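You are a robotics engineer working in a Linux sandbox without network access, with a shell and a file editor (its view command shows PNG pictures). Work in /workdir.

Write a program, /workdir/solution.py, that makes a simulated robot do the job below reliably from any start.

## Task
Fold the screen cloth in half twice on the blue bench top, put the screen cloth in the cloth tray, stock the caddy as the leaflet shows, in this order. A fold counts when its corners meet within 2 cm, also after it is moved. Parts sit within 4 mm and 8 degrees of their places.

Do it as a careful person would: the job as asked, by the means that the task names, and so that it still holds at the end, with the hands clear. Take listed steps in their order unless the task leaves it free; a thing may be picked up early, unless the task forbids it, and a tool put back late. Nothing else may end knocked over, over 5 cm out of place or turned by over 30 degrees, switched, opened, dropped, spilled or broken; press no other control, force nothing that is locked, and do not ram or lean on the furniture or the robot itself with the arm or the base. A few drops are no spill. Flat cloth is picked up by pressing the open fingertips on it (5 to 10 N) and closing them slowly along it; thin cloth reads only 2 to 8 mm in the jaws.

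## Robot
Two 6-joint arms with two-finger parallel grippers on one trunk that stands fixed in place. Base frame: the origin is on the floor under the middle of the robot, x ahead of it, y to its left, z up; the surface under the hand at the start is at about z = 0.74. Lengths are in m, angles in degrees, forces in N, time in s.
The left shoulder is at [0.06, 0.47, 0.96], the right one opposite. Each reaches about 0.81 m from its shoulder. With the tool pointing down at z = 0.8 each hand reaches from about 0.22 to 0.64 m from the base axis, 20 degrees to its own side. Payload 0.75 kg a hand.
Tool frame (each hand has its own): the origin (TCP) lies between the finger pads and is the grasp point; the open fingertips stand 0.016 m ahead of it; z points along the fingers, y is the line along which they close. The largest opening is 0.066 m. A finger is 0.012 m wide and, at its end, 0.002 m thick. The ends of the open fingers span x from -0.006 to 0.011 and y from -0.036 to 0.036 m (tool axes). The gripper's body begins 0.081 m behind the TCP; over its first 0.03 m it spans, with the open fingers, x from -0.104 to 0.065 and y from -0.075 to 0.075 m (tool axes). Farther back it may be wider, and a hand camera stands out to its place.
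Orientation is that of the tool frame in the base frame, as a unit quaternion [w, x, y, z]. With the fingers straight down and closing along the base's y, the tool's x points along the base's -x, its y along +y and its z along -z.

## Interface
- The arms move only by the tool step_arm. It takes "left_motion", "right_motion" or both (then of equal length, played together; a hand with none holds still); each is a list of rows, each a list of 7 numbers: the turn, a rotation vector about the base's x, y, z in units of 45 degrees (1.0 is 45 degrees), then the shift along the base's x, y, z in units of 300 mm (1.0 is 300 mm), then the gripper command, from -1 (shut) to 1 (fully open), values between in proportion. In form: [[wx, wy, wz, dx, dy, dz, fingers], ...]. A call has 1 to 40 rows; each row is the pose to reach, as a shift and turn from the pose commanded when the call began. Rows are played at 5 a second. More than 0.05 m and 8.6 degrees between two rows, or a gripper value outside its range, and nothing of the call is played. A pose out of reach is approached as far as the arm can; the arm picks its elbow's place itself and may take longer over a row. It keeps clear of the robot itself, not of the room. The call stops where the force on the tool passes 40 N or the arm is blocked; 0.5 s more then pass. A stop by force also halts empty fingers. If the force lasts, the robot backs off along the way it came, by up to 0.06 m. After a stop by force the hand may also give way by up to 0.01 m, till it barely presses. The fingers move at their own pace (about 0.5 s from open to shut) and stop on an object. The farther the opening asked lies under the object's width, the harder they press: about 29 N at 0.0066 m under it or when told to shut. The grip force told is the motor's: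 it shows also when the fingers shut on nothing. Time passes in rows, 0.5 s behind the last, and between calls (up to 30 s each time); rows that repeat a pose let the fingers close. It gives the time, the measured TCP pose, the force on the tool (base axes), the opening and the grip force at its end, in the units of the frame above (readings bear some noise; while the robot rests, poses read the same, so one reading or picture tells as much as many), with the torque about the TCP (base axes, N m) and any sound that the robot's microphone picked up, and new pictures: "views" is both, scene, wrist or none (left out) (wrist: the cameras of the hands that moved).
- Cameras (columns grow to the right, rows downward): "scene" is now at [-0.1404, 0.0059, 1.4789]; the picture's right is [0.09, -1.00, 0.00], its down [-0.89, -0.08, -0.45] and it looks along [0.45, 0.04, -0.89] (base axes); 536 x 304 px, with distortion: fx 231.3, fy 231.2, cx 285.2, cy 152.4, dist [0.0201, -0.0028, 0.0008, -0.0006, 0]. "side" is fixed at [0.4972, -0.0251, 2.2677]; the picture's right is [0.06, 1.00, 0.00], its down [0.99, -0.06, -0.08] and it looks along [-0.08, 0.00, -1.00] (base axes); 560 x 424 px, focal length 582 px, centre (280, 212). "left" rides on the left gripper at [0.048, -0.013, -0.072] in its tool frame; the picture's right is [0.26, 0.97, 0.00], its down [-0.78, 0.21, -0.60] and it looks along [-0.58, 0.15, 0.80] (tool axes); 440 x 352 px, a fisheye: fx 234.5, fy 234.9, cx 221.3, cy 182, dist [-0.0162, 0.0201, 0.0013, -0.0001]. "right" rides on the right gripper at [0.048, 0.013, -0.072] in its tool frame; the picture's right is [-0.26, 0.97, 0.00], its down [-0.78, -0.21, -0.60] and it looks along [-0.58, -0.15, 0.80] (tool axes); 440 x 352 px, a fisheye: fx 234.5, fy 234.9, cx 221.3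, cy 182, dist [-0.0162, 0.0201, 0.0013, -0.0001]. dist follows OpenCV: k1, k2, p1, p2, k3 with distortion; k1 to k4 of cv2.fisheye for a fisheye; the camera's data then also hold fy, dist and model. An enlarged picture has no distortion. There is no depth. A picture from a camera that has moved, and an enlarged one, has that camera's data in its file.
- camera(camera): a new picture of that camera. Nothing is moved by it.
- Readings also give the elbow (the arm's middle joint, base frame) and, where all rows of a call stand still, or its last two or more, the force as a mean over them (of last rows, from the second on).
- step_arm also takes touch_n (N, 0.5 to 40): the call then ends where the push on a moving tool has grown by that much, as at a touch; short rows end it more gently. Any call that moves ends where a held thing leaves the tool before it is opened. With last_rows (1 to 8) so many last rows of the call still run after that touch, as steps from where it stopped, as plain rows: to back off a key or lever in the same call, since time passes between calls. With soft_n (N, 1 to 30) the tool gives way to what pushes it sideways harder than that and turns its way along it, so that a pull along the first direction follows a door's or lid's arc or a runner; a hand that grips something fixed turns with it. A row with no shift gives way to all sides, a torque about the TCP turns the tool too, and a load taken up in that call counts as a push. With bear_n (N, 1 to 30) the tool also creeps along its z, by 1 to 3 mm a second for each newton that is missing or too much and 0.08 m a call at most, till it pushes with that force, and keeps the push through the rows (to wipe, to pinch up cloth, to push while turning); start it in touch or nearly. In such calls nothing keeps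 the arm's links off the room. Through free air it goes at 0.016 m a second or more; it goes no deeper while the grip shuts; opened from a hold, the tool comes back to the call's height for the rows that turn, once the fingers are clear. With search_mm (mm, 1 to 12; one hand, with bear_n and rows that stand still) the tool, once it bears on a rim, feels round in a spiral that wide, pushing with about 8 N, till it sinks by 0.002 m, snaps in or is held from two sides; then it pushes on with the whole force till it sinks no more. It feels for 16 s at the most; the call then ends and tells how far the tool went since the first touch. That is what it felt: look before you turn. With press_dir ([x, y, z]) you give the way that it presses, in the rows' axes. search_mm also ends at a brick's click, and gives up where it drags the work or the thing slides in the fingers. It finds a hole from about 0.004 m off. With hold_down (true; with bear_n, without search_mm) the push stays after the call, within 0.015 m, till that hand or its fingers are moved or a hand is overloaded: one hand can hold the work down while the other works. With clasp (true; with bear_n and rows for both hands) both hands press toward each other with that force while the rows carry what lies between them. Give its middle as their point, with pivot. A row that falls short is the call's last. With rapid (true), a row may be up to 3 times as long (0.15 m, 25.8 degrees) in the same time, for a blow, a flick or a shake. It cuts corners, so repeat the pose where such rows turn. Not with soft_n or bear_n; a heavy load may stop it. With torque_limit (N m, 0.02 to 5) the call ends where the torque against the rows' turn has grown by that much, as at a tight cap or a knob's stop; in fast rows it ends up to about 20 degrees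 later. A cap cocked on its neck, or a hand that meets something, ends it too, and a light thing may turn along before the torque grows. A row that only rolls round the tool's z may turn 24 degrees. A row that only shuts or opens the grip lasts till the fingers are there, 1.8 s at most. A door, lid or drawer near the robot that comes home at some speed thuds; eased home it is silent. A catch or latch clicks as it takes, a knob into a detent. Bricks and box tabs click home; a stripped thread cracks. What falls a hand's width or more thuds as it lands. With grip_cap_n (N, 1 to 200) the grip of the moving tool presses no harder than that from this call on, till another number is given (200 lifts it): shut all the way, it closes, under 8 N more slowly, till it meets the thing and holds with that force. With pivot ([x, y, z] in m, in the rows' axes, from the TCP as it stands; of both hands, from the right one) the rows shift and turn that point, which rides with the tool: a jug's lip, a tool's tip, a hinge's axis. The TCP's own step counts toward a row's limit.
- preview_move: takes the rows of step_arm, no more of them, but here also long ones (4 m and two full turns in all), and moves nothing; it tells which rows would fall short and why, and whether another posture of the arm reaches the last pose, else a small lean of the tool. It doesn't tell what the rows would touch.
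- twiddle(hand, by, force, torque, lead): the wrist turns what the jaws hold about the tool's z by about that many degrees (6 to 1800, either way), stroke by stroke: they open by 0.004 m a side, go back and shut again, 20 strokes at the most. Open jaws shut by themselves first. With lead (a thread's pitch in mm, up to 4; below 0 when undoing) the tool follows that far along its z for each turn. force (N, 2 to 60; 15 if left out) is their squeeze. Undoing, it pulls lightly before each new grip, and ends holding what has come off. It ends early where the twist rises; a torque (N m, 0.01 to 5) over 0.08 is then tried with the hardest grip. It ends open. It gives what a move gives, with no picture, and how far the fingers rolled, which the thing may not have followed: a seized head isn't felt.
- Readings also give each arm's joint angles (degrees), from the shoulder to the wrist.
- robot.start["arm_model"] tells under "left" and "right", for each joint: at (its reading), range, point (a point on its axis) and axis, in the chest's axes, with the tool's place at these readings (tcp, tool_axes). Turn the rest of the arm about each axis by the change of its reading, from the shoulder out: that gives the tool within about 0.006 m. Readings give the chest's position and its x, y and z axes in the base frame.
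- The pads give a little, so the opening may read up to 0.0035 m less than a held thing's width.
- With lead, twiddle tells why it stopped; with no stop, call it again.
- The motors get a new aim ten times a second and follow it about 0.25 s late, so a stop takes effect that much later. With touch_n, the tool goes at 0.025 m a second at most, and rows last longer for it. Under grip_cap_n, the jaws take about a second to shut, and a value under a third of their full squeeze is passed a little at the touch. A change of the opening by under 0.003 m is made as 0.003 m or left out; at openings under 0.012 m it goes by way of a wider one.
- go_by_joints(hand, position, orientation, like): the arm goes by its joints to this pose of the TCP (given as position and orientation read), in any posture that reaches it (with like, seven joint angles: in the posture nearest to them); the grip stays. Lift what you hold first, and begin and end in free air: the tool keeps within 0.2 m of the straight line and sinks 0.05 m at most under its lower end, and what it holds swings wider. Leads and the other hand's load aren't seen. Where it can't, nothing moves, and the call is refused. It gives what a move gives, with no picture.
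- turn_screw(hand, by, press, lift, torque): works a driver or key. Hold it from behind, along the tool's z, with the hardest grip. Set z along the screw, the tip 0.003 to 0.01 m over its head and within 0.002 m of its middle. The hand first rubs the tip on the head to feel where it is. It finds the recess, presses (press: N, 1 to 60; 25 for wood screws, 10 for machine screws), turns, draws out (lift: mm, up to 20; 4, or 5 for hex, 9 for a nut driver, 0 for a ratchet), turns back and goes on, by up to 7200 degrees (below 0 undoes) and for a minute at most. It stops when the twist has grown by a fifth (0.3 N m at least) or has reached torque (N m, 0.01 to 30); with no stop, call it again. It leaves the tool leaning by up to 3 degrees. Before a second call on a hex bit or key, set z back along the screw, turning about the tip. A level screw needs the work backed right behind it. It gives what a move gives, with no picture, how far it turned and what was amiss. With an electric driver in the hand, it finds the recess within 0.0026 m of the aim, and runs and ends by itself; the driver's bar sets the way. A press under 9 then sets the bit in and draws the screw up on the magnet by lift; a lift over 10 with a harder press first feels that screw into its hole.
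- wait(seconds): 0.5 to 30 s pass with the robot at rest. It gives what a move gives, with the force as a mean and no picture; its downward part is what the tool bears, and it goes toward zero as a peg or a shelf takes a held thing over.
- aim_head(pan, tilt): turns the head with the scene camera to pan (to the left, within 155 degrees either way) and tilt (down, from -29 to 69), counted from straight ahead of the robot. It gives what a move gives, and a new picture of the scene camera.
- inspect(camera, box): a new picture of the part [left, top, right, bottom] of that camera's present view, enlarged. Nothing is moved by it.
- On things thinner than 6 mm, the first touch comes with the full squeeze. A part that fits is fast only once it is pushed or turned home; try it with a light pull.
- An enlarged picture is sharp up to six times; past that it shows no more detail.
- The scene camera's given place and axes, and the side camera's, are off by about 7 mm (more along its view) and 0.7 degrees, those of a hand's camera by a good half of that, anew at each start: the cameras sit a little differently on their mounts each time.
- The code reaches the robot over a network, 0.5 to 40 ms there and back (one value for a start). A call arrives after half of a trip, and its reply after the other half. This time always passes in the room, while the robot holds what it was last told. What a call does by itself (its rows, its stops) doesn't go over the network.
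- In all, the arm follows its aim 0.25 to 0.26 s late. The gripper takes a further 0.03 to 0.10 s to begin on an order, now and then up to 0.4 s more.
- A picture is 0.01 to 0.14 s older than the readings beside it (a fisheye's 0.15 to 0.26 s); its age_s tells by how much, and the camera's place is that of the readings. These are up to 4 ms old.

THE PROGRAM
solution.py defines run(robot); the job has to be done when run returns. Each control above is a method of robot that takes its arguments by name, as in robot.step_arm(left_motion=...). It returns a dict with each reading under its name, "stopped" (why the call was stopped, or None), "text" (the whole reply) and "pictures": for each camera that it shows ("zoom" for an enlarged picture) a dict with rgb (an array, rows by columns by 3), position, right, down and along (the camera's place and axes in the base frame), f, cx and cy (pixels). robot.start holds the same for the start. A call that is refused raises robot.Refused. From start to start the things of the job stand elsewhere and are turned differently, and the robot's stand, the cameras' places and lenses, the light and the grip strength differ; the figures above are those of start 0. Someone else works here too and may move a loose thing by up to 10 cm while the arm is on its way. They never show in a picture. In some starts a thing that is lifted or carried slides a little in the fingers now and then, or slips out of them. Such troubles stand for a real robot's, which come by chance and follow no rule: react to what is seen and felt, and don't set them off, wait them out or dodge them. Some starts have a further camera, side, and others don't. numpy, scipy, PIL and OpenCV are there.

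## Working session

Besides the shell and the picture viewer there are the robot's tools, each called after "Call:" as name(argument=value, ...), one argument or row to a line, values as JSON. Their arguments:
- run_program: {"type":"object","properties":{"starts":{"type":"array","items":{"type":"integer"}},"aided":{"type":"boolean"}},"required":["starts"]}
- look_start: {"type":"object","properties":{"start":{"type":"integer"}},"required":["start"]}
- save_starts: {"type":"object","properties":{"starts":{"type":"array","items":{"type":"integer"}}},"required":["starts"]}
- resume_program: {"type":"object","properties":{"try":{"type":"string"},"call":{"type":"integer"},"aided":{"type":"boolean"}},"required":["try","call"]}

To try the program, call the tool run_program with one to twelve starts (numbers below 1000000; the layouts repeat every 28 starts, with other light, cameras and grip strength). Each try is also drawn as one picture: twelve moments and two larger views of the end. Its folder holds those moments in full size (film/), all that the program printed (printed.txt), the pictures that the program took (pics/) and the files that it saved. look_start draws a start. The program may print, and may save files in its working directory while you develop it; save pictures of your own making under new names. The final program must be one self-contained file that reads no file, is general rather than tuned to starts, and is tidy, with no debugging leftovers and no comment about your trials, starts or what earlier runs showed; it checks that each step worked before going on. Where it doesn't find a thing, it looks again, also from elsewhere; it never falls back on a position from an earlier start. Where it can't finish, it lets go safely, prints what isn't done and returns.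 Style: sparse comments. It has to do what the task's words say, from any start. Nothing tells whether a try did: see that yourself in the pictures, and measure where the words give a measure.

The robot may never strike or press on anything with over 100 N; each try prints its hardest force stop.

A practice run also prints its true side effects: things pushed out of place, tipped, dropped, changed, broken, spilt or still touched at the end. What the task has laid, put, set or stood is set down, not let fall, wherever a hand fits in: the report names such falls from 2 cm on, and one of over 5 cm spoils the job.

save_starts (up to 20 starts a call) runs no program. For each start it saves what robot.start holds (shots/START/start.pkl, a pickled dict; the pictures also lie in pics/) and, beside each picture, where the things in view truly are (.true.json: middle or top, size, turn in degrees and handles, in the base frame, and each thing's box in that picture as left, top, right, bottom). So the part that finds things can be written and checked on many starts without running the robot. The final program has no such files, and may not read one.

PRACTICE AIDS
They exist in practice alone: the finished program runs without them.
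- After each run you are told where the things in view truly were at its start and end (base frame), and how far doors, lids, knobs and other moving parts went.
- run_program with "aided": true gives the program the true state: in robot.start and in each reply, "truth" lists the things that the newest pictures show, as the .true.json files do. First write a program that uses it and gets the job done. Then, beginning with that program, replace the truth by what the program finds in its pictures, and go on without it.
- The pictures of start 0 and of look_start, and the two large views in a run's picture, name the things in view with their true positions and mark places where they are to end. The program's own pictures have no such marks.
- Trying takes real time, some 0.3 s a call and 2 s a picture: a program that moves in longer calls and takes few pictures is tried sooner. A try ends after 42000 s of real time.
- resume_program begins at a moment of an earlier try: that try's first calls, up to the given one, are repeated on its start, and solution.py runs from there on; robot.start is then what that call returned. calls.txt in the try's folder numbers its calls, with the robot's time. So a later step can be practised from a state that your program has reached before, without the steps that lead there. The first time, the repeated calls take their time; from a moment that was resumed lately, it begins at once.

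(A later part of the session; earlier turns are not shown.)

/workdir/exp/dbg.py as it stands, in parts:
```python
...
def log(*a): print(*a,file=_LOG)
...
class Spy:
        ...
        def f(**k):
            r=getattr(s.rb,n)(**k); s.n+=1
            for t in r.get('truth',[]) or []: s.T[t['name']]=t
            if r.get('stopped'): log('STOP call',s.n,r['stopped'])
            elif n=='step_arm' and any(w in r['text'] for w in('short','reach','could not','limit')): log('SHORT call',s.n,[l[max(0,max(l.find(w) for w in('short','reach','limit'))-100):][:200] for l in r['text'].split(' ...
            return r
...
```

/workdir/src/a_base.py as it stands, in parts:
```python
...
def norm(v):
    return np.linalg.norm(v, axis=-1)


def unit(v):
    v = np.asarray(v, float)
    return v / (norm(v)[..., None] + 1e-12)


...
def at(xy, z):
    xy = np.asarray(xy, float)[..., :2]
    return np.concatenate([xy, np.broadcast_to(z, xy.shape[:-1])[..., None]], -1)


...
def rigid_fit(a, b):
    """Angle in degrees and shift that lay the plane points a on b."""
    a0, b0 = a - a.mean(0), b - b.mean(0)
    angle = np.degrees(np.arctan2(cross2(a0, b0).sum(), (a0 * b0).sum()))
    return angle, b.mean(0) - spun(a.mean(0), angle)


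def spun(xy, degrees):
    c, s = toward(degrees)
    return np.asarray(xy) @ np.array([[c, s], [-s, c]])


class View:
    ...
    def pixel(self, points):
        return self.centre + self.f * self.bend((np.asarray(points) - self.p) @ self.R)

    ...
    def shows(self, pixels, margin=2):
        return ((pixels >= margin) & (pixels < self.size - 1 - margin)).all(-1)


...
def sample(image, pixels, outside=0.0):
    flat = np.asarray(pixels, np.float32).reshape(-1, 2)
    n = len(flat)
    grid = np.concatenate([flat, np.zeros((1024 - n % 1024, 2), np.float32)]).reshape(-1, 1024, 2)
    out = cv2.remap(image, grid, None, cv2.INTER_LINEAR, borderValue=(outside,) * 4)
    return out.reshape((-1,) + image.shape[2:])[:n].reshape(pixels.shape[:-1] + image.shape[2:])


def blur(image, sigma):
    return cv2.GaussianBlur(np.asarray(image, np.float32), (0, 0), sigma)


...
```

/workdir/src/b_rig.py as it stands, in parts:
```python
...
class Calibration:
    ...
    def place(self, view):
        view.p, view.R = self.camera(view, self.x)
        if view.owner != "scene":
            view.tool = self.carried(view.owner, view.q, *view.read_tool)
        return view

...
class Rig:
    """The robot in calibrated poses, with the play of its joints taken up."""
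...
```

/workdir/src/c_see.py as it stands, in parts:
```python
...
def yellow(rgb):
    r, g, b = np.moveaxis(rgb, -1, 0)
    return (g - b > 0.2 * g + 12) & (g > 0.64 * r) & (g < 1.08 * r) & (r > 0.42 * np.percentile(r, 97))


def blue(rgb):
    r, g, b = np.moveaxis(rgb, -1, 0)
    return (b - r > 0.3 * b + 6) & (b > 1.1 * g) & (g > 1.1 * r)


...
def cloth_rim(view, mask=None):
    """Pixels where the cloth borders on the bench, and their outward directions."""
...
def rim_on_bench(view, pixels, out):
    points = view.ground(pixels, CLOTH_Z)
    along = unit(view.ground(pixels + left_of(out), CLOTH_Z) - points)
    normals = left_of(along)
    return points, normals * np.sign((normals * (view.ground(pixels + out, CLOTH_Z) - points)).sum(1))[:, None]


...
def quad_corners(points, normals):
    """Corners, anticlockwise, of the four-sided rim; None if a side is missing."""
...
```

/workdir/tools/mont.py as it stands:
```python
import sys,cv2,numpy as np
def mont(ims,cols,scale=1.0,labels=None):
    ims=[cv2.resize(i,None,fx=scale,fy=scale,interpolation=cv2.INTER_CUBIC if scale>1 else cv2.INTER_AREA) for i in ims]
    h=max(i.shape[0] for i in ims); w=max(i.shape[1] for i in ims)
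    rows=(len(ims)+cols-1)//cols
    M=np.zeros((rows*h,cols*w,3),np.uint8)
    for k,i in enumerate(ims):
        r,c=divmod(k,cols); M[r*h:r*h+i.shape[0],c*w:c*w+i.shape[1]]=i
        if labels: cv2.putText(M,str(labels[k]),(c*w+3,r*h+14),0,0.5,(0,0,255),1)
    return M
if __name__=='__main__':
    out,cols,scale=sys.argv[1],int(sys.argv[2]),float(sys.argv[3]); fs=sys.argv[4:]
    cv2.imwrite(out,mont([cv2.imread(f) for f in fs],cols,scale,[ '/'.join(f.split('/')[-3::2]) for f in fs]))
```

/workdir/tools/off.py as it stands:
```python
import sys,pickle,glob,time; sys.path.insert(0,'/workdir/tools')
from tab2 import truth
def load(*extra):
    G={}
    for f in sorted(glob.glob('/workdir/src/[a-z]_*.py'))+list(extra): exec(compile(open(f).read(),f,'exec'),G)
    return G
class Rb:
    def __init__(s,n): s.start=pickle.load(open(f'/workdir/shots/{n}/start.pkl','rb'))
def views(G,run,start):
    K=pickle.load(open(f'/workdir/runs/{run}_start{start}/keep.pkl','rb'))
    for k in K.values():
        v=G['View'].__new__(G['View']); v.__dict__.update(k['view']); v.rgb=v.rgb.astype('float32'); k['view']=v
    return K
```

Call:
run_program(
  starts=[0,60,35,93,122,151,180,210,245,278,307,333],
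  aided=true,
)

```text
start 0: the program ran to its end; ended at 55 s after 34 calls; force stops 0; side effects: none; picture: runs/042_start0/film.png
truly, at the start (base frame, m): screen cloth middle [0.464, 0.05, 0.741], its own corners [[0.311, 0.196, 0.741], [0.317, -0.102, 0.741], [0.616, -0.091, 0.742], [0.608, 0.198, 0.741]], 100% lying open; blue bench top top [0.585, 0.025, 0.74], turned -90.0 degrees; cloth tray inside top [0.435, 0.36, 0.744], turned -90.0 degrees; cleaning caddy middle [0.556, -0.33, 0.754], turned -74.0 degrees; solvent bottle middle [0.334, -0.441, 0.793], turned -14.0 degrees; screen spray middle [0.368, -0.203, 0.794], turned -9.0 degrees; finger cot tube middle [0.37, -0.274, 0.775], turned 73.0 degrees; air blower middle [0.42, -0.138, 0.794], turned -169.0 degrees; swab tube middle [0.404, -0.399, 0.783], turned 125.0 degrees; lens brush middle [0.353, -0.151, 0.78], turned 36.0 degrees; inspection torch middle [0.257, -0.43, 0.782], turned -157.0 degrees; sticker tub middle [0.292, -0.259, 0.769], turned 70.0 degrees
truly, at the end (base frame, m): screen cloth middle [0.464, 0.05, 0.741], its own corners [[0.311, 0.196, 0.741], [0.317, -0.102, 0.741], [0.616, -0.091, 0.742], [0.608, 0.198, 0.741]], 100% lying open; blue bench top top [0.585, 0.025, 0.74], turned -90.0 degrees; cloth tray inside top [0.435, 0.36, 0.744], turned -90.0 degrees; cleaning caddy middle [0.556, -0.33, 0.754], turned -74.0 degrees; solvent bottle middle [0.334, -0.441, 0.793], turned -14.0 degrees; screen spray middle [0.368, -0.203, 0.794], turned -9.0 degrees; finger cot tube middle [0.37, -0.274, 0.775], turned 73.0 degrees; air blower middle [0.42, -0.138, 0.794], turned -169.0 degrees; swab tube middle [0.404, -0.399, 0.783], turned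 125.0 degrees; lens brush middle [0.353, -0.151, 0.78], turned 36.0 degrees; inspection torch middle [0.257, -0.43, 0.782], turned -157.0 degrees; sticker tub middle [0.292, -0.259, 0.769], turned 70.0 degrees; cloth tray middle [0.435, 0.36, 0.752], turned -90.0 degrees

start 60: the program ran to its end; ended at 54 s after 34 calls; force stops 0; side effects: none; picture: runs/042_start60/film.png
truly, at the start (base frame, m): screen cloth middle [0.408, 0.162, 0.741], its own corners [[0.249, 0.301, 0.741], [0.268, 0.004, 0.741], [0.566, 0.028, 0.742], [0.545, 0.316, 0.741]], 100% lying open; blue bench top top [0.535, 0.125, 0.74], turned -90.0 degrees; cloth tray inside top [0.385, 0.46, 0.744], turned -90.0 degrees; cleaning caddy middle [0.465, -0.237, 0.754], turned -92.0 degrees; solvent bottle middle [0.212, -0.112, 0.793], turned -21.0 degrees; screen spray middle [0.48, -0.032, 0.794], turned -90.0 degrees; finger cot tube middle [0.293, -0.414, 0.775], turned 147.0 degrees; air blower middle [0.338, -0.203, 0.794], turned -84.0 degrees; swab tube middle [0.289, -0.329, 0.783], turned 60.0 degrees; lens brush middle [0.314, -0.14, 0.78], turned -93.0 degrees; inspection torch middle [0.256, -0.038, 0.782], turned 156.0 degrees; sticker tub middle [0.225, -0.371, 0.769], turned -43.0 degrees; leaflet middle [0.702, -0.089, 0.873], turned -78.0 degrees; cloth tray middle [0.385, 0.46, 0.752], turned -90.0 degrees
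truly, at the end (base frame, m): screen cloth middle [0.408, 0.162, 0.741], its own corners [[0.249, 0.301, 0.741], [0.268, 0.004, 0.741], [0.566, 0.028, 0.742], [0.545, 0.316, 0.741]], 100% lying open; blue bench top top [0.535, 0.125, 0.74], turned -90.0 degrees; cloth tray inside top [0.385, 0.46, 0.744], turned -90.0 degrees; cleaning caddy middle [0.465, -0.237, 0.754], turned -92.0 degrees; solvent bottle middle [0.212, -0.112, 0.793], turned -21.0 degrees; screen spray middle [0.48, -0.032, 0.794], turned -90.0 degrees; finger cot tube middle [0.293, -0.414, 0.775], turned 147.0 degrees; air blower middle [0.338, -0.203, 0.794], turned -84.0 degrees; swab tube middle [0.289, -0.329, 0.783], turned 60.0 degrees; lens brush middle [0.314, -0.14, 0.78], turned -93.0 degrees; inspection torch middle [0.256, -0.038, 0.782], turned 156.0 degrees; sticker tub middle [0.225, -0.371, 0.769], turned -43.0 degrees; cloth tray middle [0.385, 0.46, 0.752], turned -90.0 degrees; leaflet middle [0.702, -0.089, 0.873], turned -78.0 degrees

start 35: the program ran to its end; ended at 54 s after 34 calls; force stops 0; side effects: none; picture: runs/042_start35/film.png
truly, at the start (base frame, m): screen cloth middle [0.418, 0.014, 0.741], its own corners [[0.25, 0.142, 0.741], [0.289, -0.153, 0.741], [0.584, -0.109, 0.742], [0.545, 0.177, 0.741]], 100% lying open; blue bench top top [0.535, -0.025, 0.74], turned -90.0 degrees; cloth tray inside top [0.385, 0.31, 0.744], turned -90.0 degrees; cleaning caddy middle [0.491, -0.402, 0.754], turned -100.0 degrees; solvent bottle middle [0.251, -0.336, 0.793], turned -157.0 degrees; screen spray middle [0.341, -0.402, 0.794], turned 72.0 degrees; finger cot tube middle [0.331, -0.223, 0.775], turned -139.0 degrees; air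 blower middle [0.351, -0.326, 0.794], turned -103.0 degrees; swab tube middle [0.206, -0.4, 0.783], turned 161.0 degrees; lens brush middle [0.498, -0.223, 0.78], turned -71.0 degrees; inspection torch middle [0.243, -0.488, 0.782], turned -122.0 degrees; sticker tub middle [0.27, -0.187, 0.769], turned 3.0 degrees; cloth tray middle [0.385, 0.31, 0.752], turned -90.0 degrees
truly, at the end (base frame, m): screen cloth middle [0.418, 0.014, 0.741], its own corners [[0.25, 0.142, 0.741], [0.289, -0.153, 0.741], [0.584, -0.109, 0.742], [0.545, 0.177, 0.741]], 100% lying open; blue bench top top [0.535, -0.025, 0.74], turned -90.0 degrees; cloth tray inside top [0.385, 0.31, 0.744], turned -90.0 degrees; cleaning caddy middle [0.491, -0.402, 0.754], turned -100.0 degrees; solvent bottle middle [0.251, -0.336, 0.793], turned -157.0 degrees; screen spray middle [0.341, -0.402, 0.794], turned 72.0 degrees; finger cot tube middle [0.331, -0.223, 0.775], turned -139.0 degrees; air blower middle [0.351, -0.326, 0.794], turned -103.0 degrees; swab tube middle [0.206, -0.4, 0.783], turned 161.0 degrees; lens brush middle [0.498, -0.223, 0.78], turned -71.0 degrees; inspection torch middle [0.243, -0.488, 0.782], turned -122.0 degrees; sticker tub middle [0.27, -0.187, 0.769], turned 3.0 degrees; cloth tray middle [0.385, 0.31, 0.752], turned -90.0 degrees

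start 93: the program ran to its end; ended at 54 s after 34 calls; force stops 0; side effects: none; picture: runs/042_start93/film.png
truly, at the start (base frame, m): screen cloth middle [0.484, 0.059, 0.741], its own corners [[0.342, 0.216, 0.741], [0.327, -0.082, 0.741], [0.625, -0.092, 0.742], [0.638, 0.196, 0.741]], 100% lying open; blue bench top top [0.585, 0.025, 0.74], turned -90.0 degrees; cloth tray inside top [0.435, 0.36, 0.744], turned -90.0 degrees; cleaning caddy middle [0.507, -0.409, 0.754], turned -89.0 degrees; solvent bottle middle [0.352, -0.357, 0.793], turned -1.0 degrees; screen spray middle [0.339, -0.222, 0.794], turned 50.0 degrees; finger cot tube middle [0.291, -0.343, 0.775], turned -10.0 degrees; air blower middle [0.602, -0.226, 0.794], turned 103.0 degrees; swab tube middle [0.274, -0.485, 0.783], turned -42.0 degrees; lens brush middle [0.284, -0.113, 0.78], turned 97.0 degrees; inspection torch middle [0.351, -0.512, 0.782], turned 6.0 degrees; sticker tub middle [0.36, -0.143, 0.769], turned -89.0 degrees
truly, at the end (base frame, m): screen cloth middle [0.484, 0.059, 0.741], its own corners [[0.342, 0.216, 0.741], [0.327, -0.082, 0.741], [0.625, -0.092, 0.742], [0.638, 0.196, 0.741]], 100% lying open; blue bench top top [0.585, 0.025, 0.74], turned -90.0 degrees; cloth tray inside top [0.435, 0.36, 0.744], turned -90.0 degrees; cleaning caddy middle [0.507, -0.409, 0.754], turned -89.0 degrees; solvent bottle middle [0.352, -0.357, 0.793], turned -1.0 degrees; screen spray middle [0.339, -0.222, 0.794], turned 50.0 degrees; finger cot tube middle [0.291, -0.343, 0.775], turned -10.0 degrees; air blower middle [0.602, -0.226, 0.794], turned 103.0 degrees; swab tube middle [0.274, -0.485, 0.783], turned -42.0 degrees; lens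 brush middle [0.284, -0.113, 0.78], turned 97.0 degrees; inspection torch middle [0.351, -0.512, 0.782], turned 6.0 degrees; sticker tub middle [0.36, -0.143, 0.769], turned -89.0 degrees; cloth tray middle [0.435, 0.36, 0.752], turned -90.0 degrees

start 122: the program ran to its end; ended at 54 s after 34 calls; force stops 0; side effects: none; picture: runs/042_start122/film.png
truly, at the start (base frame, m): screen cloth middle [0.427, 0.119, 0.741], its own corners [[0.254, 0.241, 0.741], [0.304, -0.053, 0.741], [0.598, 0.002, 0.742], [0.548, 0.286, 0.741]], 100% lying open; blue bench top top [0.585, 0.075, 0.74], turned -90.0 degrees; cloth tray inside top [0.435, 0.41, 0.744], turned -90.0 degrees; cleaning caddy middle [0.546, -0.3, 0.754], turned 111.0 degrees; solvent bottle middle [0.306, -0.212, 0.793], turned 126.0 degrees; screen spray middle [0.442, -0.128, 0.794], turned 157.0 degrees; finger cot tube middle [0.386, -0.201, 0.775], turned 99.0 degrees; air blower middle [0.305, -0.398, 0.794], turned 1.0 degrees; swab tube middle [0.361, -0.3, 0.783], turned -80.0 degrees; lens brush middle [0.324, -0.114, 0.78], turned -101.0 degrees; inspection torch middle [0.319, -0.469, 0.782], turned -78.0 degrees; sticker tub middle [0.269, -0.044, 0.769], turned -130.0 degrees; cloth tray middle [0.435, 0.41, 0.752], turned -90.0 degrees
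truly, at the end (base frame, m): screen cloth middle [0.427, 0.119, 0.741], its own corners [[0.254, 0.241, 0.741], [0.304, -0.053, 0.741], [0.598, 0.002, 0.742], [0.548, 0.286, 0.741]], 100% lying open; blue bench top top [0.585, 0.075, 0.74], turned -90.0 degrees; cloth tray inside top [0.435, 0.41, 0.744], turned -90.0 degrees; cleaning caddy middle [0.546, -0.3, 0.754], turned 111.0 degrees; solvent bottle middle [0.306, -0.212, 0.793], turned 126.0 degrees; screen spray middle [0.442, -0.128, 0.794], turned 157.0 degrees; finger cot tube middle [0.386, -0.201, 0.775], turned 99.0 degrees; air blower middle [0.305, -0.398, 0.794], turned 1.0 degrees; swab tube middle [0.361, -0.3, 0.783], turned -80.0 degrees; lens brush middle [0.324, -0.114, 0.78], turned -101.0 degrees; inspection torch middle [0.319, -0.469, 0.782], turned -78.0 degrees; sticker tub middle [0.269, -0.044, 0.769], turned -130.0 degrees; cloth tray middle [0.435, 0.41, 0.752], turned -90.0 degrees

start 151: the program ran to its end; ended at 53 s after 34 calls; force stops 0; side effects: none; picture: runs/042_start151/film.png
truly, at the start (base frame, m): screen cloth middle [0.395, 0.195, 0.741], its own corners [[0.235, 0.333, 0.741], [0.256, 0.036, 0.741], [0.554, 0.062, 0.742], [0.531, 0.35, 0.741]], 100% lying open; blue bench top top [0.535, 0.175, 0.74], turned -90.0 degrees; cloth tray inside top [0.385, 0.51, 0.744], turned -90.0 degrees; cleaning caddy middle [0.422, -0.049, 0.754], turned -177.0 degrees; solvent bottle middle [0.464, -0.297, 0.793], turned -41.0 degrees; screen spray middle [0.249, -0.109, 0.794], turned -102.0 degrees; finger cot tube middle [0.285, -0.393, 0.775], turned -169.0 degrees; air blower middle [0.25, -0.183, 0.794], turned -151.0 degrees;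 swab tube middle [0.261, -0.28, 0.783], turned -174.0 degrees; lens brush middle [0.224, -0.006, 0.78], turned 94.0 degrees; inspection torch middle [0.389, -0.315, 0.782], turned -103.0 degrees; sticker tub middle [0.361, -0.199, 0.769], turned 160.0 degrees
truly, at the end (base frame, m): screen cloth middle [0.395, 0.195, 0.741], its own corners [[0.235, 0.333, 0.741], [0.256, 0.036, 0.741], [0.554, 0.062, 0.742], [0.531, 0.35, 0.741]], 100% lying open; blue bench top top [0.535, 0.175, 0.74], turned -90.0 degrees; cloth tray inside top [0.385, 0.51, 0.744], turned -90.0 degrees; cleaning caddy middle [0.422, -0.049, 0.754], turned -177.0 degrees; solvent bottle middle [0.464, -0.297, 0.793], turned -41.0 degrees; screen spray middle [0.249, -0.109, 0.794], turned -102.0 degrees; finger cot tube middle [0.285, -0.393, 0.775], turned -169.0 degrees; air blower middle [0.25, -0.183, 0.794], turned -151.0 degrees; swab tube middle [0.261, -0.28, 0.783], turned -174.0 degrees; lens brush middle [0.224, -0.006, 0.78], turned 94.0 degrees; inspection torch middle [0.389, -0.315, 0.782], turned -103.0 degrees; sticker tub middle [0.361, -0.199, 0.769], turned 160.0 degrees; cloth tray middle [0.385, 0.51, 0.752], turned -90.0 degrees; leaflet middle [0.702, -0.072, 0.873], turned -94.0 degrees

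start 180: the program crashed; ended at 40 s after 21 calls; force stops 0; side effects: none; picture: runs/042_start180/film.png
truly, at the start (base frame, m): screen cloth middle [0.349, 0.152, 0.741], its own corners [[0.192, 0.293, 0.741], [0.207, -0.004, 0.741], [0.505, 0.016, 0.742], [0.488, 0.304, 0.741]], 100% lying open; blue bench top top [0.535, 0.125, 0.74], turned -90.0 degrees; cloth tray inside top [0.385, 0.46, 0.744], turned -90.0 degrees; cleaning caddy middle [0.508, -0.132, 0.754], turned -95.0 degrees; solvent bottle middle [0.233, -0.319, 0.793], turned -108.0 degrees; screen spray middle [0.429, -0.371, 0.794], turned -19.0 degrees; finger cot tube middle [0.327, -0.307, 0.775], turned -68.0 degrees; air blower middle [0.236, -0.238, 0.794], turned 32.0 degrees; swab tube middle [0.372, -0.219, 0.783], turned -176.0 degrees; lens brush middle [0.336, -0.16, 0.78], turned -105.0 degrees; inspection torch middle [0.222, -0.15, 0.782], turned -155.0 degrees; sticker tub middle [0.344, -0.044, 0.769], turned -70.0 degrees; cloth tray middle [0.385, 0.46, 0.752], turned -90.0 degrees
truly, at the end (base frame, m): screen cloth middle [0.349, 0.152, 0.741], its own corners [[0.192, 0.293, 0.741], [0.207, -0.004, 0.741], [0.505, 0.016, 0.742], [0.488, 0.304, 0.741]], 100% lying open; blue bench top top [0.535, 0.125, 0.74], turned -90.0 degrees; cloth tray inside top [0.385, 0.46, 0.744], turned -90.0 degrees; cleaning caddy middle [0.508, -0.132, 0.754], turned -95.0 degrees; solvent bottle middle [0.233, -0.319, 0.793], turned -108.0 degrees; screen spray middle [0.429, -0.371, 0.794], turned -19.0 degrees; finger cot tube middle [0.327, -0.307, 0.775], turned -68.0 degrees; air blower middle [0.236, -0.238, 0.794], turned 32.0 degrees; swab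 tube middle [0.372, -0.219, 0.783], turned -176.0 degrees; lens brush middle [0.336, -0.16, 0.78], turned -105.0 degrees; inspection torch middle [0.222, -0.15, 0.782], turned -155.0 degrees; sticker tub middle [0.344, -0.044, 0.769], turned -70.0 degrees; cloth tray middle [0.385, 0.46, 0.752], turned -90.0 degrees; red lead middle [0.342, -0.815, 0.742]; red power plug middle [0.49, -0.78, 0.745], turned -90.0 degrees; red usb plug middle [0.488, -0.85, 0.744], turned -90.0 degrees
Traceback (most recent call last):
  File "solution.py", line 906, in run
    rig=Rig(Spy(robot)); scene,C=prepare(rig); T=rig.robot.T
                                 ~~~~~~~^^^^^
  File "solution.py", line 859, in prepare
    log('corner err',np.array([C[norm(C-t).argmin()]-t for t in T]).ravel()*1000)
                                      ~^~
TypeError: unsupported operand type(s) for -: 'NoneType' and 'float'

start 210: the program ran to its end; ended at 53 s after 34 calls; force stops 0; side effects: none; picture: runs/042_start210/film.png
truly, at the start (base frame, m): screen cloth middle [0.368, 0.153, 0.741], its own corners [[0.193, 0.272, 0.741], [0.248, -0.021, 0.741], [0.541, 0.039, 0.742], [0.486, 0.322, 0.741]], 100% lying open; blue bench top top [0.535, 0.125, 0.74], turned -90.0 degrees; cloth tray inside top [0.385, 0.46, 0.744], turned -90.0 degrees; cleaning caddy middle [0.511, -0.208, 0.754], turned -101.0 degrees; solvent bottle middle [0.384, -0.248, 0.793], turned -149.0 degrees; screen spray middle [0.277, -0.182, 0.794], turned -45.0 degrees; finger cot tube middle [0.344, -0.182, 0.775], turned 98.0 degrees; air blower middle [0.362, -0.045, 0.794], turned 105.0 degrees; swab tube middle [0.209, -0.012, 0.783], turned 150.0 degrees; lens brush middle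 [0.224, -0.096, 0.78], turned -2.0 degrees; inspection torch middle [0.318, -0.275, 0.782], turned 176.0 degrees; sticker tub middle [0.383, -0.396, 0.769], turned -143.0 degrees; cloth tray middle [0.385, 0.46, 0.752], turned -90.0 degrees; leaflet middle [0.724, -0.099, 0.873], turned -86.0 degrees
truly, at the end (base frame, m): screen cloth middle [0.368, 0.153, 0.741], its own corners [[0.193, 0.272, 0.741], [0.248, -0.021, 0.741], [0.541, 0.039, 0.742], [0.486, 0.322, 0.741]], 100% lying open; blue bench top top [0.535, 0.125, 0.74], turned -90.0 degrees; cloth tray inside top [0.385, 0.46, 0.744], turned -90.0 degrees; cleaning caddy middle [0.511, -0.208, 0.754], turned -101.0 degrees; solvent bottle middle [0.384, -0.248, 0.793], turned -149.0 degrees; screen spray middle [0.277, -0.182, 0.794], turned -45.0 degrees; finger cot tube middle [0.344, -0.182, 0.775], turned 98.0 degrees; air blower middle [0.362, -0.045, 0.794], turned 105.0 degrees; swab tube middle [0.209, -0.012, 0.783], turned 150.0 degrees; lens brush middle [0.224, -0.096, 0.78], turned -2.0 degrees; inspection torch middle [0.318, -0.275, 0.782], turned 176.0 degrees; sticker tub middle [0.383, -0.396, 0.769], turned -143.0 degrees; cloth tray middle [0.385, 0.46, 0.752], turned -90.0 degrees; leaflet middle [0.724, -0.099, 0.873], turned -86.0 degrees

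start 245: the program ran to its end; ended at 53 s after 34 calls; force stops 0; side effects: none; picture: runs/042_start245/film.png
truly, at the start (base frame, m): screen cloth middle [0.412, 0.213, 0.741], its own corners [[0.248, 0.346, 0.741], [0.278, 0.05, 0.741], [0.575, 0.085, 0.742], [0.544, 0.372, 0.741]], 100% lying open; blue bench top top [0.535, 0.175, 0.74], turned -90.0 degrees; cloth tray inside top [0.385, 0.51, 0.744], turned -90.0 degrees; cleaning caddy middle [0.525, -0.125, 0.754], turned -81.0 degrees; solvent bottle middle [0.397, -0.008, 0.793], turned 28.0 degrees; screen spray middle [0.332, -0.146, 0.794], turned 57.0 degrees; finger cot tube middle [0.352, -0.213, 0.775], turned 65.0 degrees; air blower middle [0.218, -0.168, 0.794], turned -100.0 degrees; swab tube middle [0.283, -0.286, 0.783], turned 72.0 degrees; lens brush middle [0.307, -0.069, 0.78], turned -36.0 degrees; inspection torch middle [0.294, -0.206, 0.782], turned -155.0 degrees; sticker tub middle [0.247, -0.035, 0.769], turned 18.0 degrees
truly, at the end (base frame, m): screen cloth middle [0.412, 0.213, 0.741], its own corners [[0.248, 0.346, 0.741], [0.278, 0.05, 0.741], [0.575, 0.085, 0.742], [0.544, 0.372, 0.741]], 100% lying open; blue bench top top [0.535, 0.175, 0.74], turned -90.0 degrees; cloth tray inside top [0.385, 0.51, 0.744], turned -90.0 degrees; cleaning caddy middle [0.525, -0.125, 0.754], turned -81.0 degrees; solvent bottle middle [0.397, -0.008, 0.793], turned 28.0 degrees; screen spray middle [0.332, -0.146, 0.794], turned 57.0 degrees; finger cot tube middle [0.352, -0.213, 0.775], turned 65.0 degrees; air blower middle [0.218, -0.168, 0.794], turned -100.0 degrees; swab tube middle [0.283, -0.286, 0.783], turned 72.0 degrees; lens brush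 middle [0.307, -0.069, 0.78], turned -36.0 degrees; inspection torch middle [0.294, -0.206, 0.782], turned -155.0 degrees; sticker tub middle [0.247, -0.035, 0.769], turned 18.0 degrees; cloth tray middle [0.385, 0.51, 0.752], turned -90.0 degrees; leaflet middle [0.728, -0.11, 0.873], turned -92.0 degrees

start 278: the program ran to its end; ended at 54 s after 34 calls; force stops 0; side effects: none; picture: runs/042_start278/film.png
truly, at the start (base frame, m): screen cloth middle [0.482, 0.06, 0.741], its own corners [[0.323, 0.198, 0.741], [0.343, -0.098, 0.741], [0.64, -0.073, 0.742], [0.619, 0.214, 0.741]], 100% lying open; blue bench top top [0.635, 0.025, 0.74], turned -90.0 degrees; cloth tray inside top [0.485, 0.36, 0.744], turned -90.0 degrees; cleaning caddy middle [0.604, -0.38, 0.754], turned 75.0 degrees; solvent bottle middle [0.412, -0.305, 0.793], turned 83.0 degrees; screen spray middle [0.472, -0.381, 0.794], turned 127.0 degrees; finger cot tube middle [0.458, -0.194, 0.775], turned 31.0 degrees; air blower middle [0.422, -0.475, 0.794], turned -167.0 degrees; swab tube middle [0.301, -0.421, 0.783], turned -62.0 degrees; lens brush middle [0.645, -0.109, 0.78], turned 153.0 degrees; inspection torch middle [0.476, -0.254, 0.782], turned -149.0 degrees; sticker tub middle [0.372, -0.154, 0.769], turned 71.0 degrees
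truly, at the end (base frame, m): screen cloth middle [0.482, 0.06, 0.741], its own corners [[0.323, 0.198, 0.741], [0.343, -0.098, 0.741], [0.64, -0.073, 0.742], [0.619, 0.214, 0.741]], 100% lying open; blue bench top top [0.635, 0.025, 0.74], turned -90.0 degrees; cloth tray inside top [0.485, 0.36, 0.744], turned -90.0 degrees; cleaning caddy middle [0.604, -0.38, 0.754], turned 75.0 degrees; solvent bottle middle [0.412, -0.305, 0.793], turned 83.0 degrees; screen spray middle [0.472, -0.381, 0.794], turned 127.0 degrees; finger cot tube middle [0.458, -0.194, 0.775], turned 31.0 degrees; air blower middle [0.422, -0.475, 0.794], turned -167.0 degrees; swab tube middle [0.301, -0.421, 0.783], turned -62.0 degrees; lens brush middle [0.645, -0.109, 0.78], turned 153.0 degrees; inspection torch middle [0.476, -0.254, 0.782], turned -149.0 degrees; sticker tub middle [0.372, -0.154, 0.769], turned 71.0 degrees; cloth tray middle [0.485, 0.36, 0.752], turned -90.0 degrees

start 307: the program ran to its end; ended at 54 s after 34 calls; force stops 0; side effects: none; picture: runs/042_start307/film.png
truly, at the start (base frame, m): screen cloth middle [0.394, 0.067, 0.741], its own corners [[0.22, 0.186, 0.741], [0.274, -0.107, 0.741], [0.567, -0.047, 0.742], [0.512, 0.236, 0.741]], 100% lying open; blue bench top top [0.535, 0.025, 0.74], turned -90.0 degrees; cloth tray inside top [0.385, 0.36, 0.744], turned -90.0 degrees; cleaning caddy middle [0.486, -0.272, 0.754], turned -84.0 degrees; solvent bottle middle [0.353, -0.367, 0.793], turned -72.0 degrees; screen spray middle [0.224, -0.494, 0.794], turned -83.0 degrees; finger cot tube middle [0.303, -0.444, 0.775], turned 75.0 degrees; air blower middle [0.4, -0.517, 0.794], turned 96.0 degrees; swab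 tube middle [0.355, -0.255, 0.783], turned -151.0 degrees; lens brush middle [0.351, -0.315, 0.78], turned 90.0 degrees; inspection torch middle [0.328, -0.171, 0.782], turned 86.0 degrees; sticker tub middle [0.22, -0.246, 0.769], turned -54.0 degrees; leaflet middle [0.713, -0.184, 0.873], turned -84.0 degrees
truly, at the end (base frame, m): screen cloth middle [0.394, 0.067, 0.741], its own corners [[0.22, 0.186, 0.741], [0.274, -0.107, 0.741], [0.567, -0.047, 0.742], [0.512, 0.236, 0.741]], 100% lying open; blue bench top top [0.535, 0.025, 0.74], turned -90.0 degrees; cloth tray inside top [0.385, 0.36, 0.744], turned -90.0 degrees; cleaning caddy middle [0.486, -0.272, 0.754], turned -84.0 degrees; solvent bottle middle [0.353, -0.367, 0.793], turned -72.0 degrees; screen spray middle [0.224, -0.494, 0.794], turned -83.0 degrees; finger cot tube middle [0.303, -0.444, 0.775], turned 75.0 degrees; air blower middle [0.4, -0.517, 0.794], turned 96.0 degrees; swab tube middle [0.355, -0.255, 0.783], turned -151.0 degrees; lens brush middle [0.351, -0.315, 0.78], turned 90.0 degrees; inspection torch middle [0.328, -0.171, 0.782], turned 86.0 degrees; sticker tub middle [0.22, -0.246, 0.769], turned -54.0 degrees; cloth tray middle [0.385, 0.36, 0.752], turned -90.0 degrees; leaflet middle [0.713, -0.184, 0.873], turned -84.0 degrees

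start 333: the program ran to its end; ended at 55 s after 34 calls; force stops 0; side effects: none; picture: runs/042_start333/film.png
truly, at the start (base frame, m): screen cloth middle [0.437, 0.023, 0.741], its own corners [[0.287, 0.172, 0.741], [0.287, -0.126, 0.741], [0.586, -0.121, 0.742], [0.584, 0.168, 0.741]], 99% lying open; blue bench top top [0.535, 0.025, 0.74], turned -90.0 degrees; cloth tray inside top [0.385, 0.36, 0.744], turned -90.0 degrees; cleaning caddy middle [0.483, -0.249, 0.754], turned 74.0 degrees; solvent bottle middle [0.263, -0.158, 0.793], turned -45.0 degrees; screen spray middle [0.26, -0.321, 0.794], turned 25.0 degrees; finger cot tube middle [0.355, -0.44, 0.775], turned -103.0 degrees; air blower middle [0.24, -0.394, 0.794], turned 101.0 degrees; swab tube middle [0.279, -0.258, 0.783], turned -22.0 degrees; lens brush middle [0.348, -0.358, 0.78], turned 124.0 degrees; inspection torch middle [0.37, -0.501, 0.782], turned 43.0 degrees; sticker tub middle [0.337, -0.151, 0.769], turned 112.0 degrees; leaflet middle [0.746, -0.27, 0.873], turned -92.0 degrees; cloth tray middle [0.385, 0.36, 0.752], turned -90.0 degrees
truly, at the end (base frame, m): screen cloth middle [0.437, 0.023, 0.741], its own corners [[0.287, 0.172, 0.741], [0.287, -0.126, 0.741], [0.586, -0.121, 0.742], [0.584, 0.168, 0.741]], 99% lying open; blue bench top top [0.535, 0.025, 0.74], turned -90.0 degrees; cloth tray inside top [0.385, 0.36, 0.744], turned -90.0 degrees; cleaning caddy middle [0.483, -0.249, 0.754], turned 74.0 degrees; solvent bottle middle [0.263, -0.158, 0.793], turned -45.0 degrees; screen spray middle [0.26, -0.321, 0.794], turned 25.0 degrees; finger cot tube middle [0.355, -0.44, 0.775], turned -103.0 degrees; air blower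 middle [0.24, -0.394, 0.794], turned 101.0 degrees; swab tube middle [0.279, -0.258, 0.783], turned -22.0 degrees; lens brush middle [0.348, -0.358, 0.78], turned 124.0 degrees; inspection torch middle [0.37, -0.501, 0.782], turned 43.0 degrees; sticker tub middle [0.337, -0.151, 0.769], turned 112.0 degrees; cloth tray middle [0.385, 0.36, 0.752], turned -90.0 degrees; leaflet middle [0.746, -0.27, 0.873], turned -92.0 degrees
```

```bash
cd /workdir; python3 tools/mont.py v/m.png 3 1 runs/042_start{0,35,151}/s_p1.png runs/042_start{245,278,307}/s_p1.png runs/042_start{0,35,151}/s_cad.png runs/042_start307/s_r{0,1,2}.png
```

```text
(no output)
```

View /workdir/v/m.png

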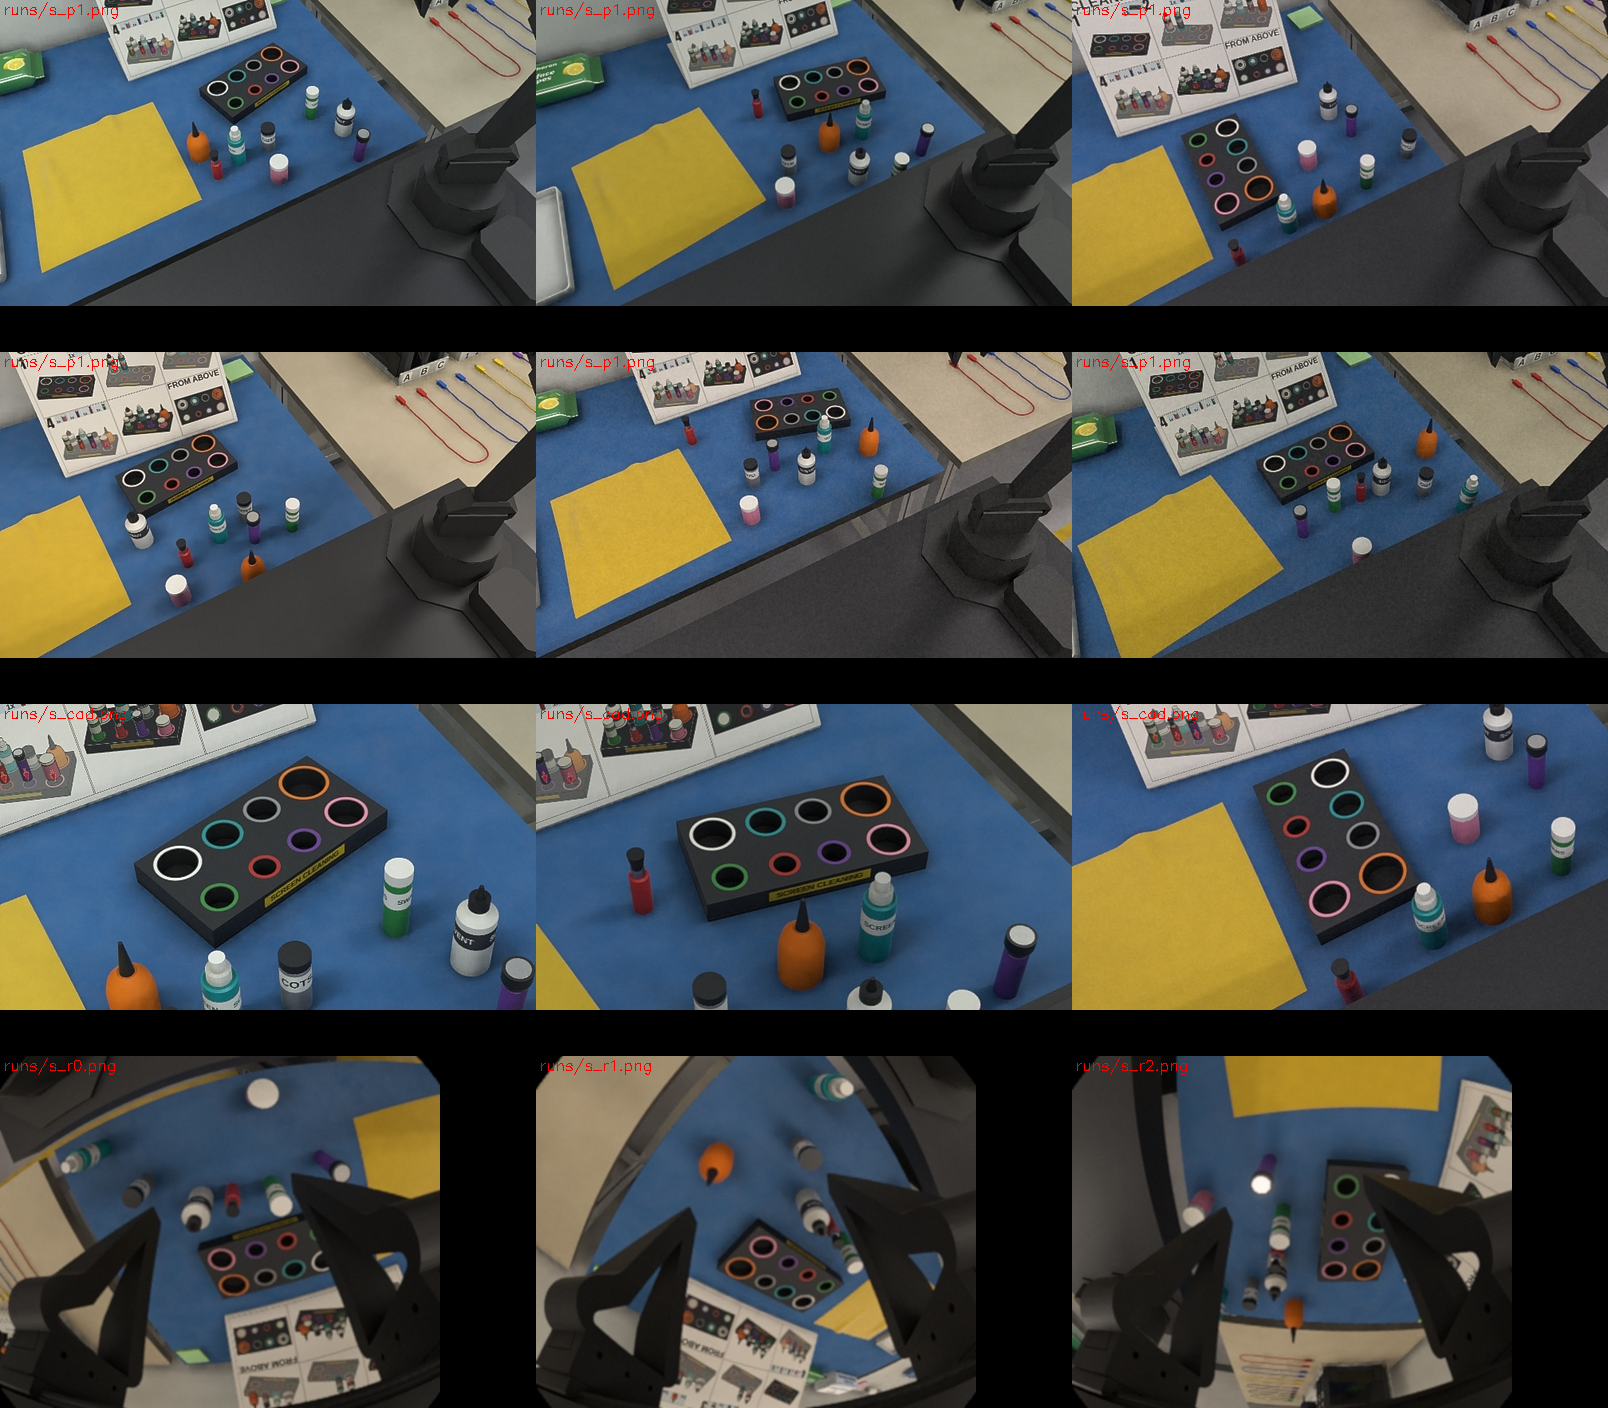

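```bash
cd /workdir; cat > tools/an42.py <<'EOF'
import sys; sys.path.insert(0,'/workdir/tools')
from off import *
import numpy as np, cv2
np.set_printoptions(precision=2,suppress=True,linewidth=200)
G=load(); globals().update({k:v for k,v in G.items() if not k.startswith('__')})
ST=[0,60,35,93,122,151,210,245,278,307,333]
def offset(K):
    s=K['a']['view']; s2=K['p0']['view']
    # place the early scene zoom with the final calibration
    return s2
def data(s):
    K=views(G,'042',s); x,start=pickle.load(open(f'/workdir/runs/042_start{s}/cal.pkl','rb'))
    class R: pass
    r=R(); r.start=start; rig=Rig(r); rig.calibration.x=x
    for k in K.values(): rig.calibration.place(k['view'])
    a=K['a']['view']; C=quad_corners(*rim_on_bench(a,*cloth_rim(a))); T=np.array(K['a']['truth']['screen cloth']['own_corners'])[:,:2]
    C=np.array([C[norm(C-t).argmin()] for t in T]); ang,sh=rigid_fit(T,C)
    return rig,{k:v['view'] for k,v in K.items()},K['r2']['truth'],lambda xy:spun(np.array(xy)[...,:2],ang)+sh
if __name__=='__main__':
  P={'solvent bottle':[(20,19,'white'),(50,19,'black'),(86,10,'black')],'screen spray':[(25,16,'teal'),(47,16,'white'),(73,16,'teal'),(108,0,'whitetop')],'finger cot tube':[(18,14.5,'grey'),(70,0,'blacktop')],'air blower':[(25,22,'orange'),(57,17,'orange2')],
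  'swab tube':[(22,13,'green'),(86,0,'whitetop')],'lens brush':[(28,10.5,'red'),(57,7,'steel')],'inspection torch':[(35,11.5,'purple'),(84,0,'lens')],'sticker tub':[(25,17.5,'pink'),(58,0,'whitetop')]}
  from collections import defaultdict
  A=defaultdict(list)
  for s in ST:
    rig,V,T,to=data(s)
    for tag in('p0','p1','r0','r1','r2'):
        v=V[tag]; rgb=blur(v.rgb,0.6); b=np.median(rgb[blue(rgb)],0); y=np.median(rgb[yellow(rgb)],0) if yellow(rgb).sum()>100 else b*0
        if tag in('p0','r0'): print(s,tag,b.round(),y.round(),end=' ' if tag=='p0' else '\n')
        for n,L in P.items():
            c=to(T[n]['centre']); d=unit(v.p[:2]-c)
            for z,r,col in L:
                p=at(c+d*r/1000,0.74+z/1000); px=v.pixel(p)
                if v.shows(px) and (r==0 or norm(v.p[:2]-c)>0.08): A[col,tag[0]].append(np.r_[sample(rgb,px[None])[0],b])
  for k in sorted(A):
    a=np.array(A[k]); l=np.log(a[:,:3]+12); lb=np.log(a[:,3:]+12); f=lambda l:np.c_[l[:,0]-l[:,1],l[:,2]-l[:,1],l.max(1)]
    mad=lambda x:1.48*np.median(np.abs(x-np.median(x,0)),0)
    print(k,len(a),np.median(a[:,:3],0).round(),np.median(f(l),0),mad(f(l)),mad(f(l)-f(lb)))
EOF
python3 tools/an42.py
python3 - <<'EOF'
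import pickle
D=pickle.load(open('/workdir/runs/007_start2/log.pkl','rb')); print(type(D), list(D)[:20] if isinstance(D,dict) else len(D))
EOF
ls runs/007_start2/pics | head -40
```

```text
0 p0 [ 56.  93. 135.] [204. 176.  60.] 0 r0 [ 76. 115. 160.] [240. 200.  78.]
60 p0 [ 50.  81. 116.] [181. 153.  50.] 60 r0 [ 55.  83. 116.] [170. 143.  61.]
35 p0 [ 50.  83. 120.] [173. 148.  48.] 35 r0 [ 66.  99. 138.] [185. 157.  55.]
93 p0 [ 47.  77. 113.] [172. 149.  51.] 93 r0 [ 58.  87. 124.] [168. 143.  63.]
122 p0 [ 76. 114. 162.] [254. 216.  75.] 122 r0 [ 82. 120. 171.] [234. 196.  88.]
151 p0 [ 50.  78. 116.] [188. 155.  53.] 151 r0 [ 58.  90. 132.] [163. 142.  70.]
210 p0 [ 56.  90. 129.] [197. 168.  55.] 210 r0 [ 66.  99. 138.] [190. 158.  67.]
245 p0 [ 60.  91. 128.] [202. 166.  55.] 245 r0 [ 69. 101. 141.] [186. 156.  78.]
278 p0 [ 59.  92. 134.] [206. 167.  57.] 278 r0 [ 80. 122. 183.] [234. 200.  92.]
307 p0 [ 48.  76. 108.] [176. 148.  46.] 307 r0 [50. 71. 95.] [154. 121.  42.]
333 p0 [ 46.  75. 109.] [171. 145.  48.] 333 r0 [ 51.  77. 113.] [168. 142.  54.]
('black', 'p') 44 [47. 46. 47.] [-0.03  0.03  4.1 ] [0.04 0.05 0.31] [0.03 0.04 0.33]
('black', 'r') 62 [47. 47. 46.] [-0.01  0.03  4.14] [0.03 0.05 0.44] [0.02 0.05 0.41]
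('blacktop', 'p') 22 [44. 45. 46.] [-0.02  0.    4.06] [0.02 0.02 0.1 ] [0.01 0.01 0.05]
('blacktop', 'r') 33 [65. 66. 67.] [0.01 0.01 4.37] [0.02 0.04 0.24] [0.01 0.02 0.25]
('green', 'p') 22 [24. 59. 36.] [-0.77 -0.4   4.26] [0.06 0.12 0.26] [0.03 0.12 0.2 ]
('green', 'r') 27 [24. 56. 37.] [-0.74 -0.39  4.22] [0.09 0.1  0.29] [0.07 0.12 0.24]
('grey', 'p') 22 [50. 56. 62.] [-0.07  0.07  4.3 ] [0.03 0.03 0.21] [0.02 0.02 0.15]
('grey', 'r') 33 [51. 55. 62.] [-0.05  0.09  4.3 ] [0.03 0.05 0.32] [0.03 0.04 0.16]
('lens', 'p') 22 [149. 152. 149.] [-0.01 -0.03  5.1 ] [0.02 0.02 0.08] [0.01 0.01 0.06]
('lens', 'r') 33 [153. 147. 143.] [ 0.01 -0.01  5.11] [0.01 0.03 0.36] [0.01 0.01 0.38]
('orange', 'p') 22 [120.  59.  18.] [ 0.6  -0.91  4.88] [0.02 0.05 0.26] [0.02 0.05 0.11]
('orange', 'r') 32 [108.  56.  21.] [ 0.59 -0.79  4.79] [0.06 0.13 0.37] [0.04 0.12 0.29]
('orange2', 'p') 22 [169.  87.  28.] [ 0.6  -0.93  5.2 ] [0.03 0.03 0.2 ] [0.01 0.04 0.03]
('orange2', 'r') 32 [151.  76.  26.] [ 0.61 -0.9   5.1 ] [0.06 0.14 0.31] [0.04 0.11 0.27]
('pink', 'p') 22 [97. 59. 72.] [0.41 0.19 4.69] [0.04 0.03 0.33] [0.05 0.02 0.34]
('pink', 'r') 31 [101.  63.  77.] [0.42 0.19 4.73] [0.05 0.06 0.23] [0.04 0.04 0.14]
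('purple', 'p') 22 [54. 35. 85.] [0.35 0.72 4.57] [0.05 0.03 0.17] [0.03 0.03 0.1 ]
('purple', 'r') 32 [53. 37. 83.] [0.28 0.68 4.55] [0.12 0.11 0.23] [0.11 0.11 0.15]
('red', 'p') 22 [88. 25. 30.] [0.99 0.11 4.6 ] [0.08 0.04 0.28] [0.07 0.04 0.18]
('red', 'r') 31 [82. 33. 39.] [0.86 0.13 4.54] [0.22 0.1  0.4 ] [0.25 0.1  0.31]
('steel', 'p') 22 [75. 45. 57.] [0.37 0.18 4.47] [0.23 0.04 0.18] [0.2  0.06 0.11]
('steel', 'r') 31 [68. 47. 60.] [0.21 0.15 4.43] [0.27 0.12 0.31] [0.3  0.1  0.22]
('teal', 'p') 44 [16. 81. 87.] [-1.13  0.05  4.59] [0.19 0.03 0.18] [0.2  0.02 0.13]
('teal', 'r') 64 [27. 70. 74.] [-0.95  0.05  4.46] [0.43 0.05 0.43] [0.43 0.05 0.26]
('white', 'p') 44 [118. 125. 126.] [-0.06 -0.    4.93] [0.08 0.02 0.26] [0.06 0.02 0.17]
('white', 'r') 63 [ 97. 105. 109.] [-0.02  0.01  4.8 ] [0.05 0.04 0.36] [0.04 0.03 0.26]
('whitetop', 'p') 66 [206. 206. 200.] [-0.   -0.04  5.39] [0.02 0.02 0.1 ] [0.01 0.01 0.06]
('whitetop', 'r') 98 [209. 208. 203.] [ 0.01 -0.03  5.4 ] [0.01 0.04 0.27] [0.01 0.02 0.2 ]
<class 'list'> 28
000_left.json
000_left.png
000_right.json
000_right.png
000_scene.json
000_scene.png
000_side.json
000_side.png
002_scene.json
002_scene.png
003_zoom.json
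003_zoom.png
004_zoom.json
004_zoom.png
005_zoom.json
005_zoom.png
006_zoom.json
006_zoom.png
007_zoom.json
007_zoom.png
008_zoom.json
008_zoom.png
009_zoom.json
009_zoom.png
010_zoom.json
010_zoom.png
011_zoom.json
011_zoom.png
012_zoom.json
012_zoom.png
016_zoom.json
016_zoom.png
017_zoom.json
017_zoom.png
020_zoom.json
020_zoom.png
021_zoom.json
021_zoom.png
025_zoom.json
025_zoom.png
```

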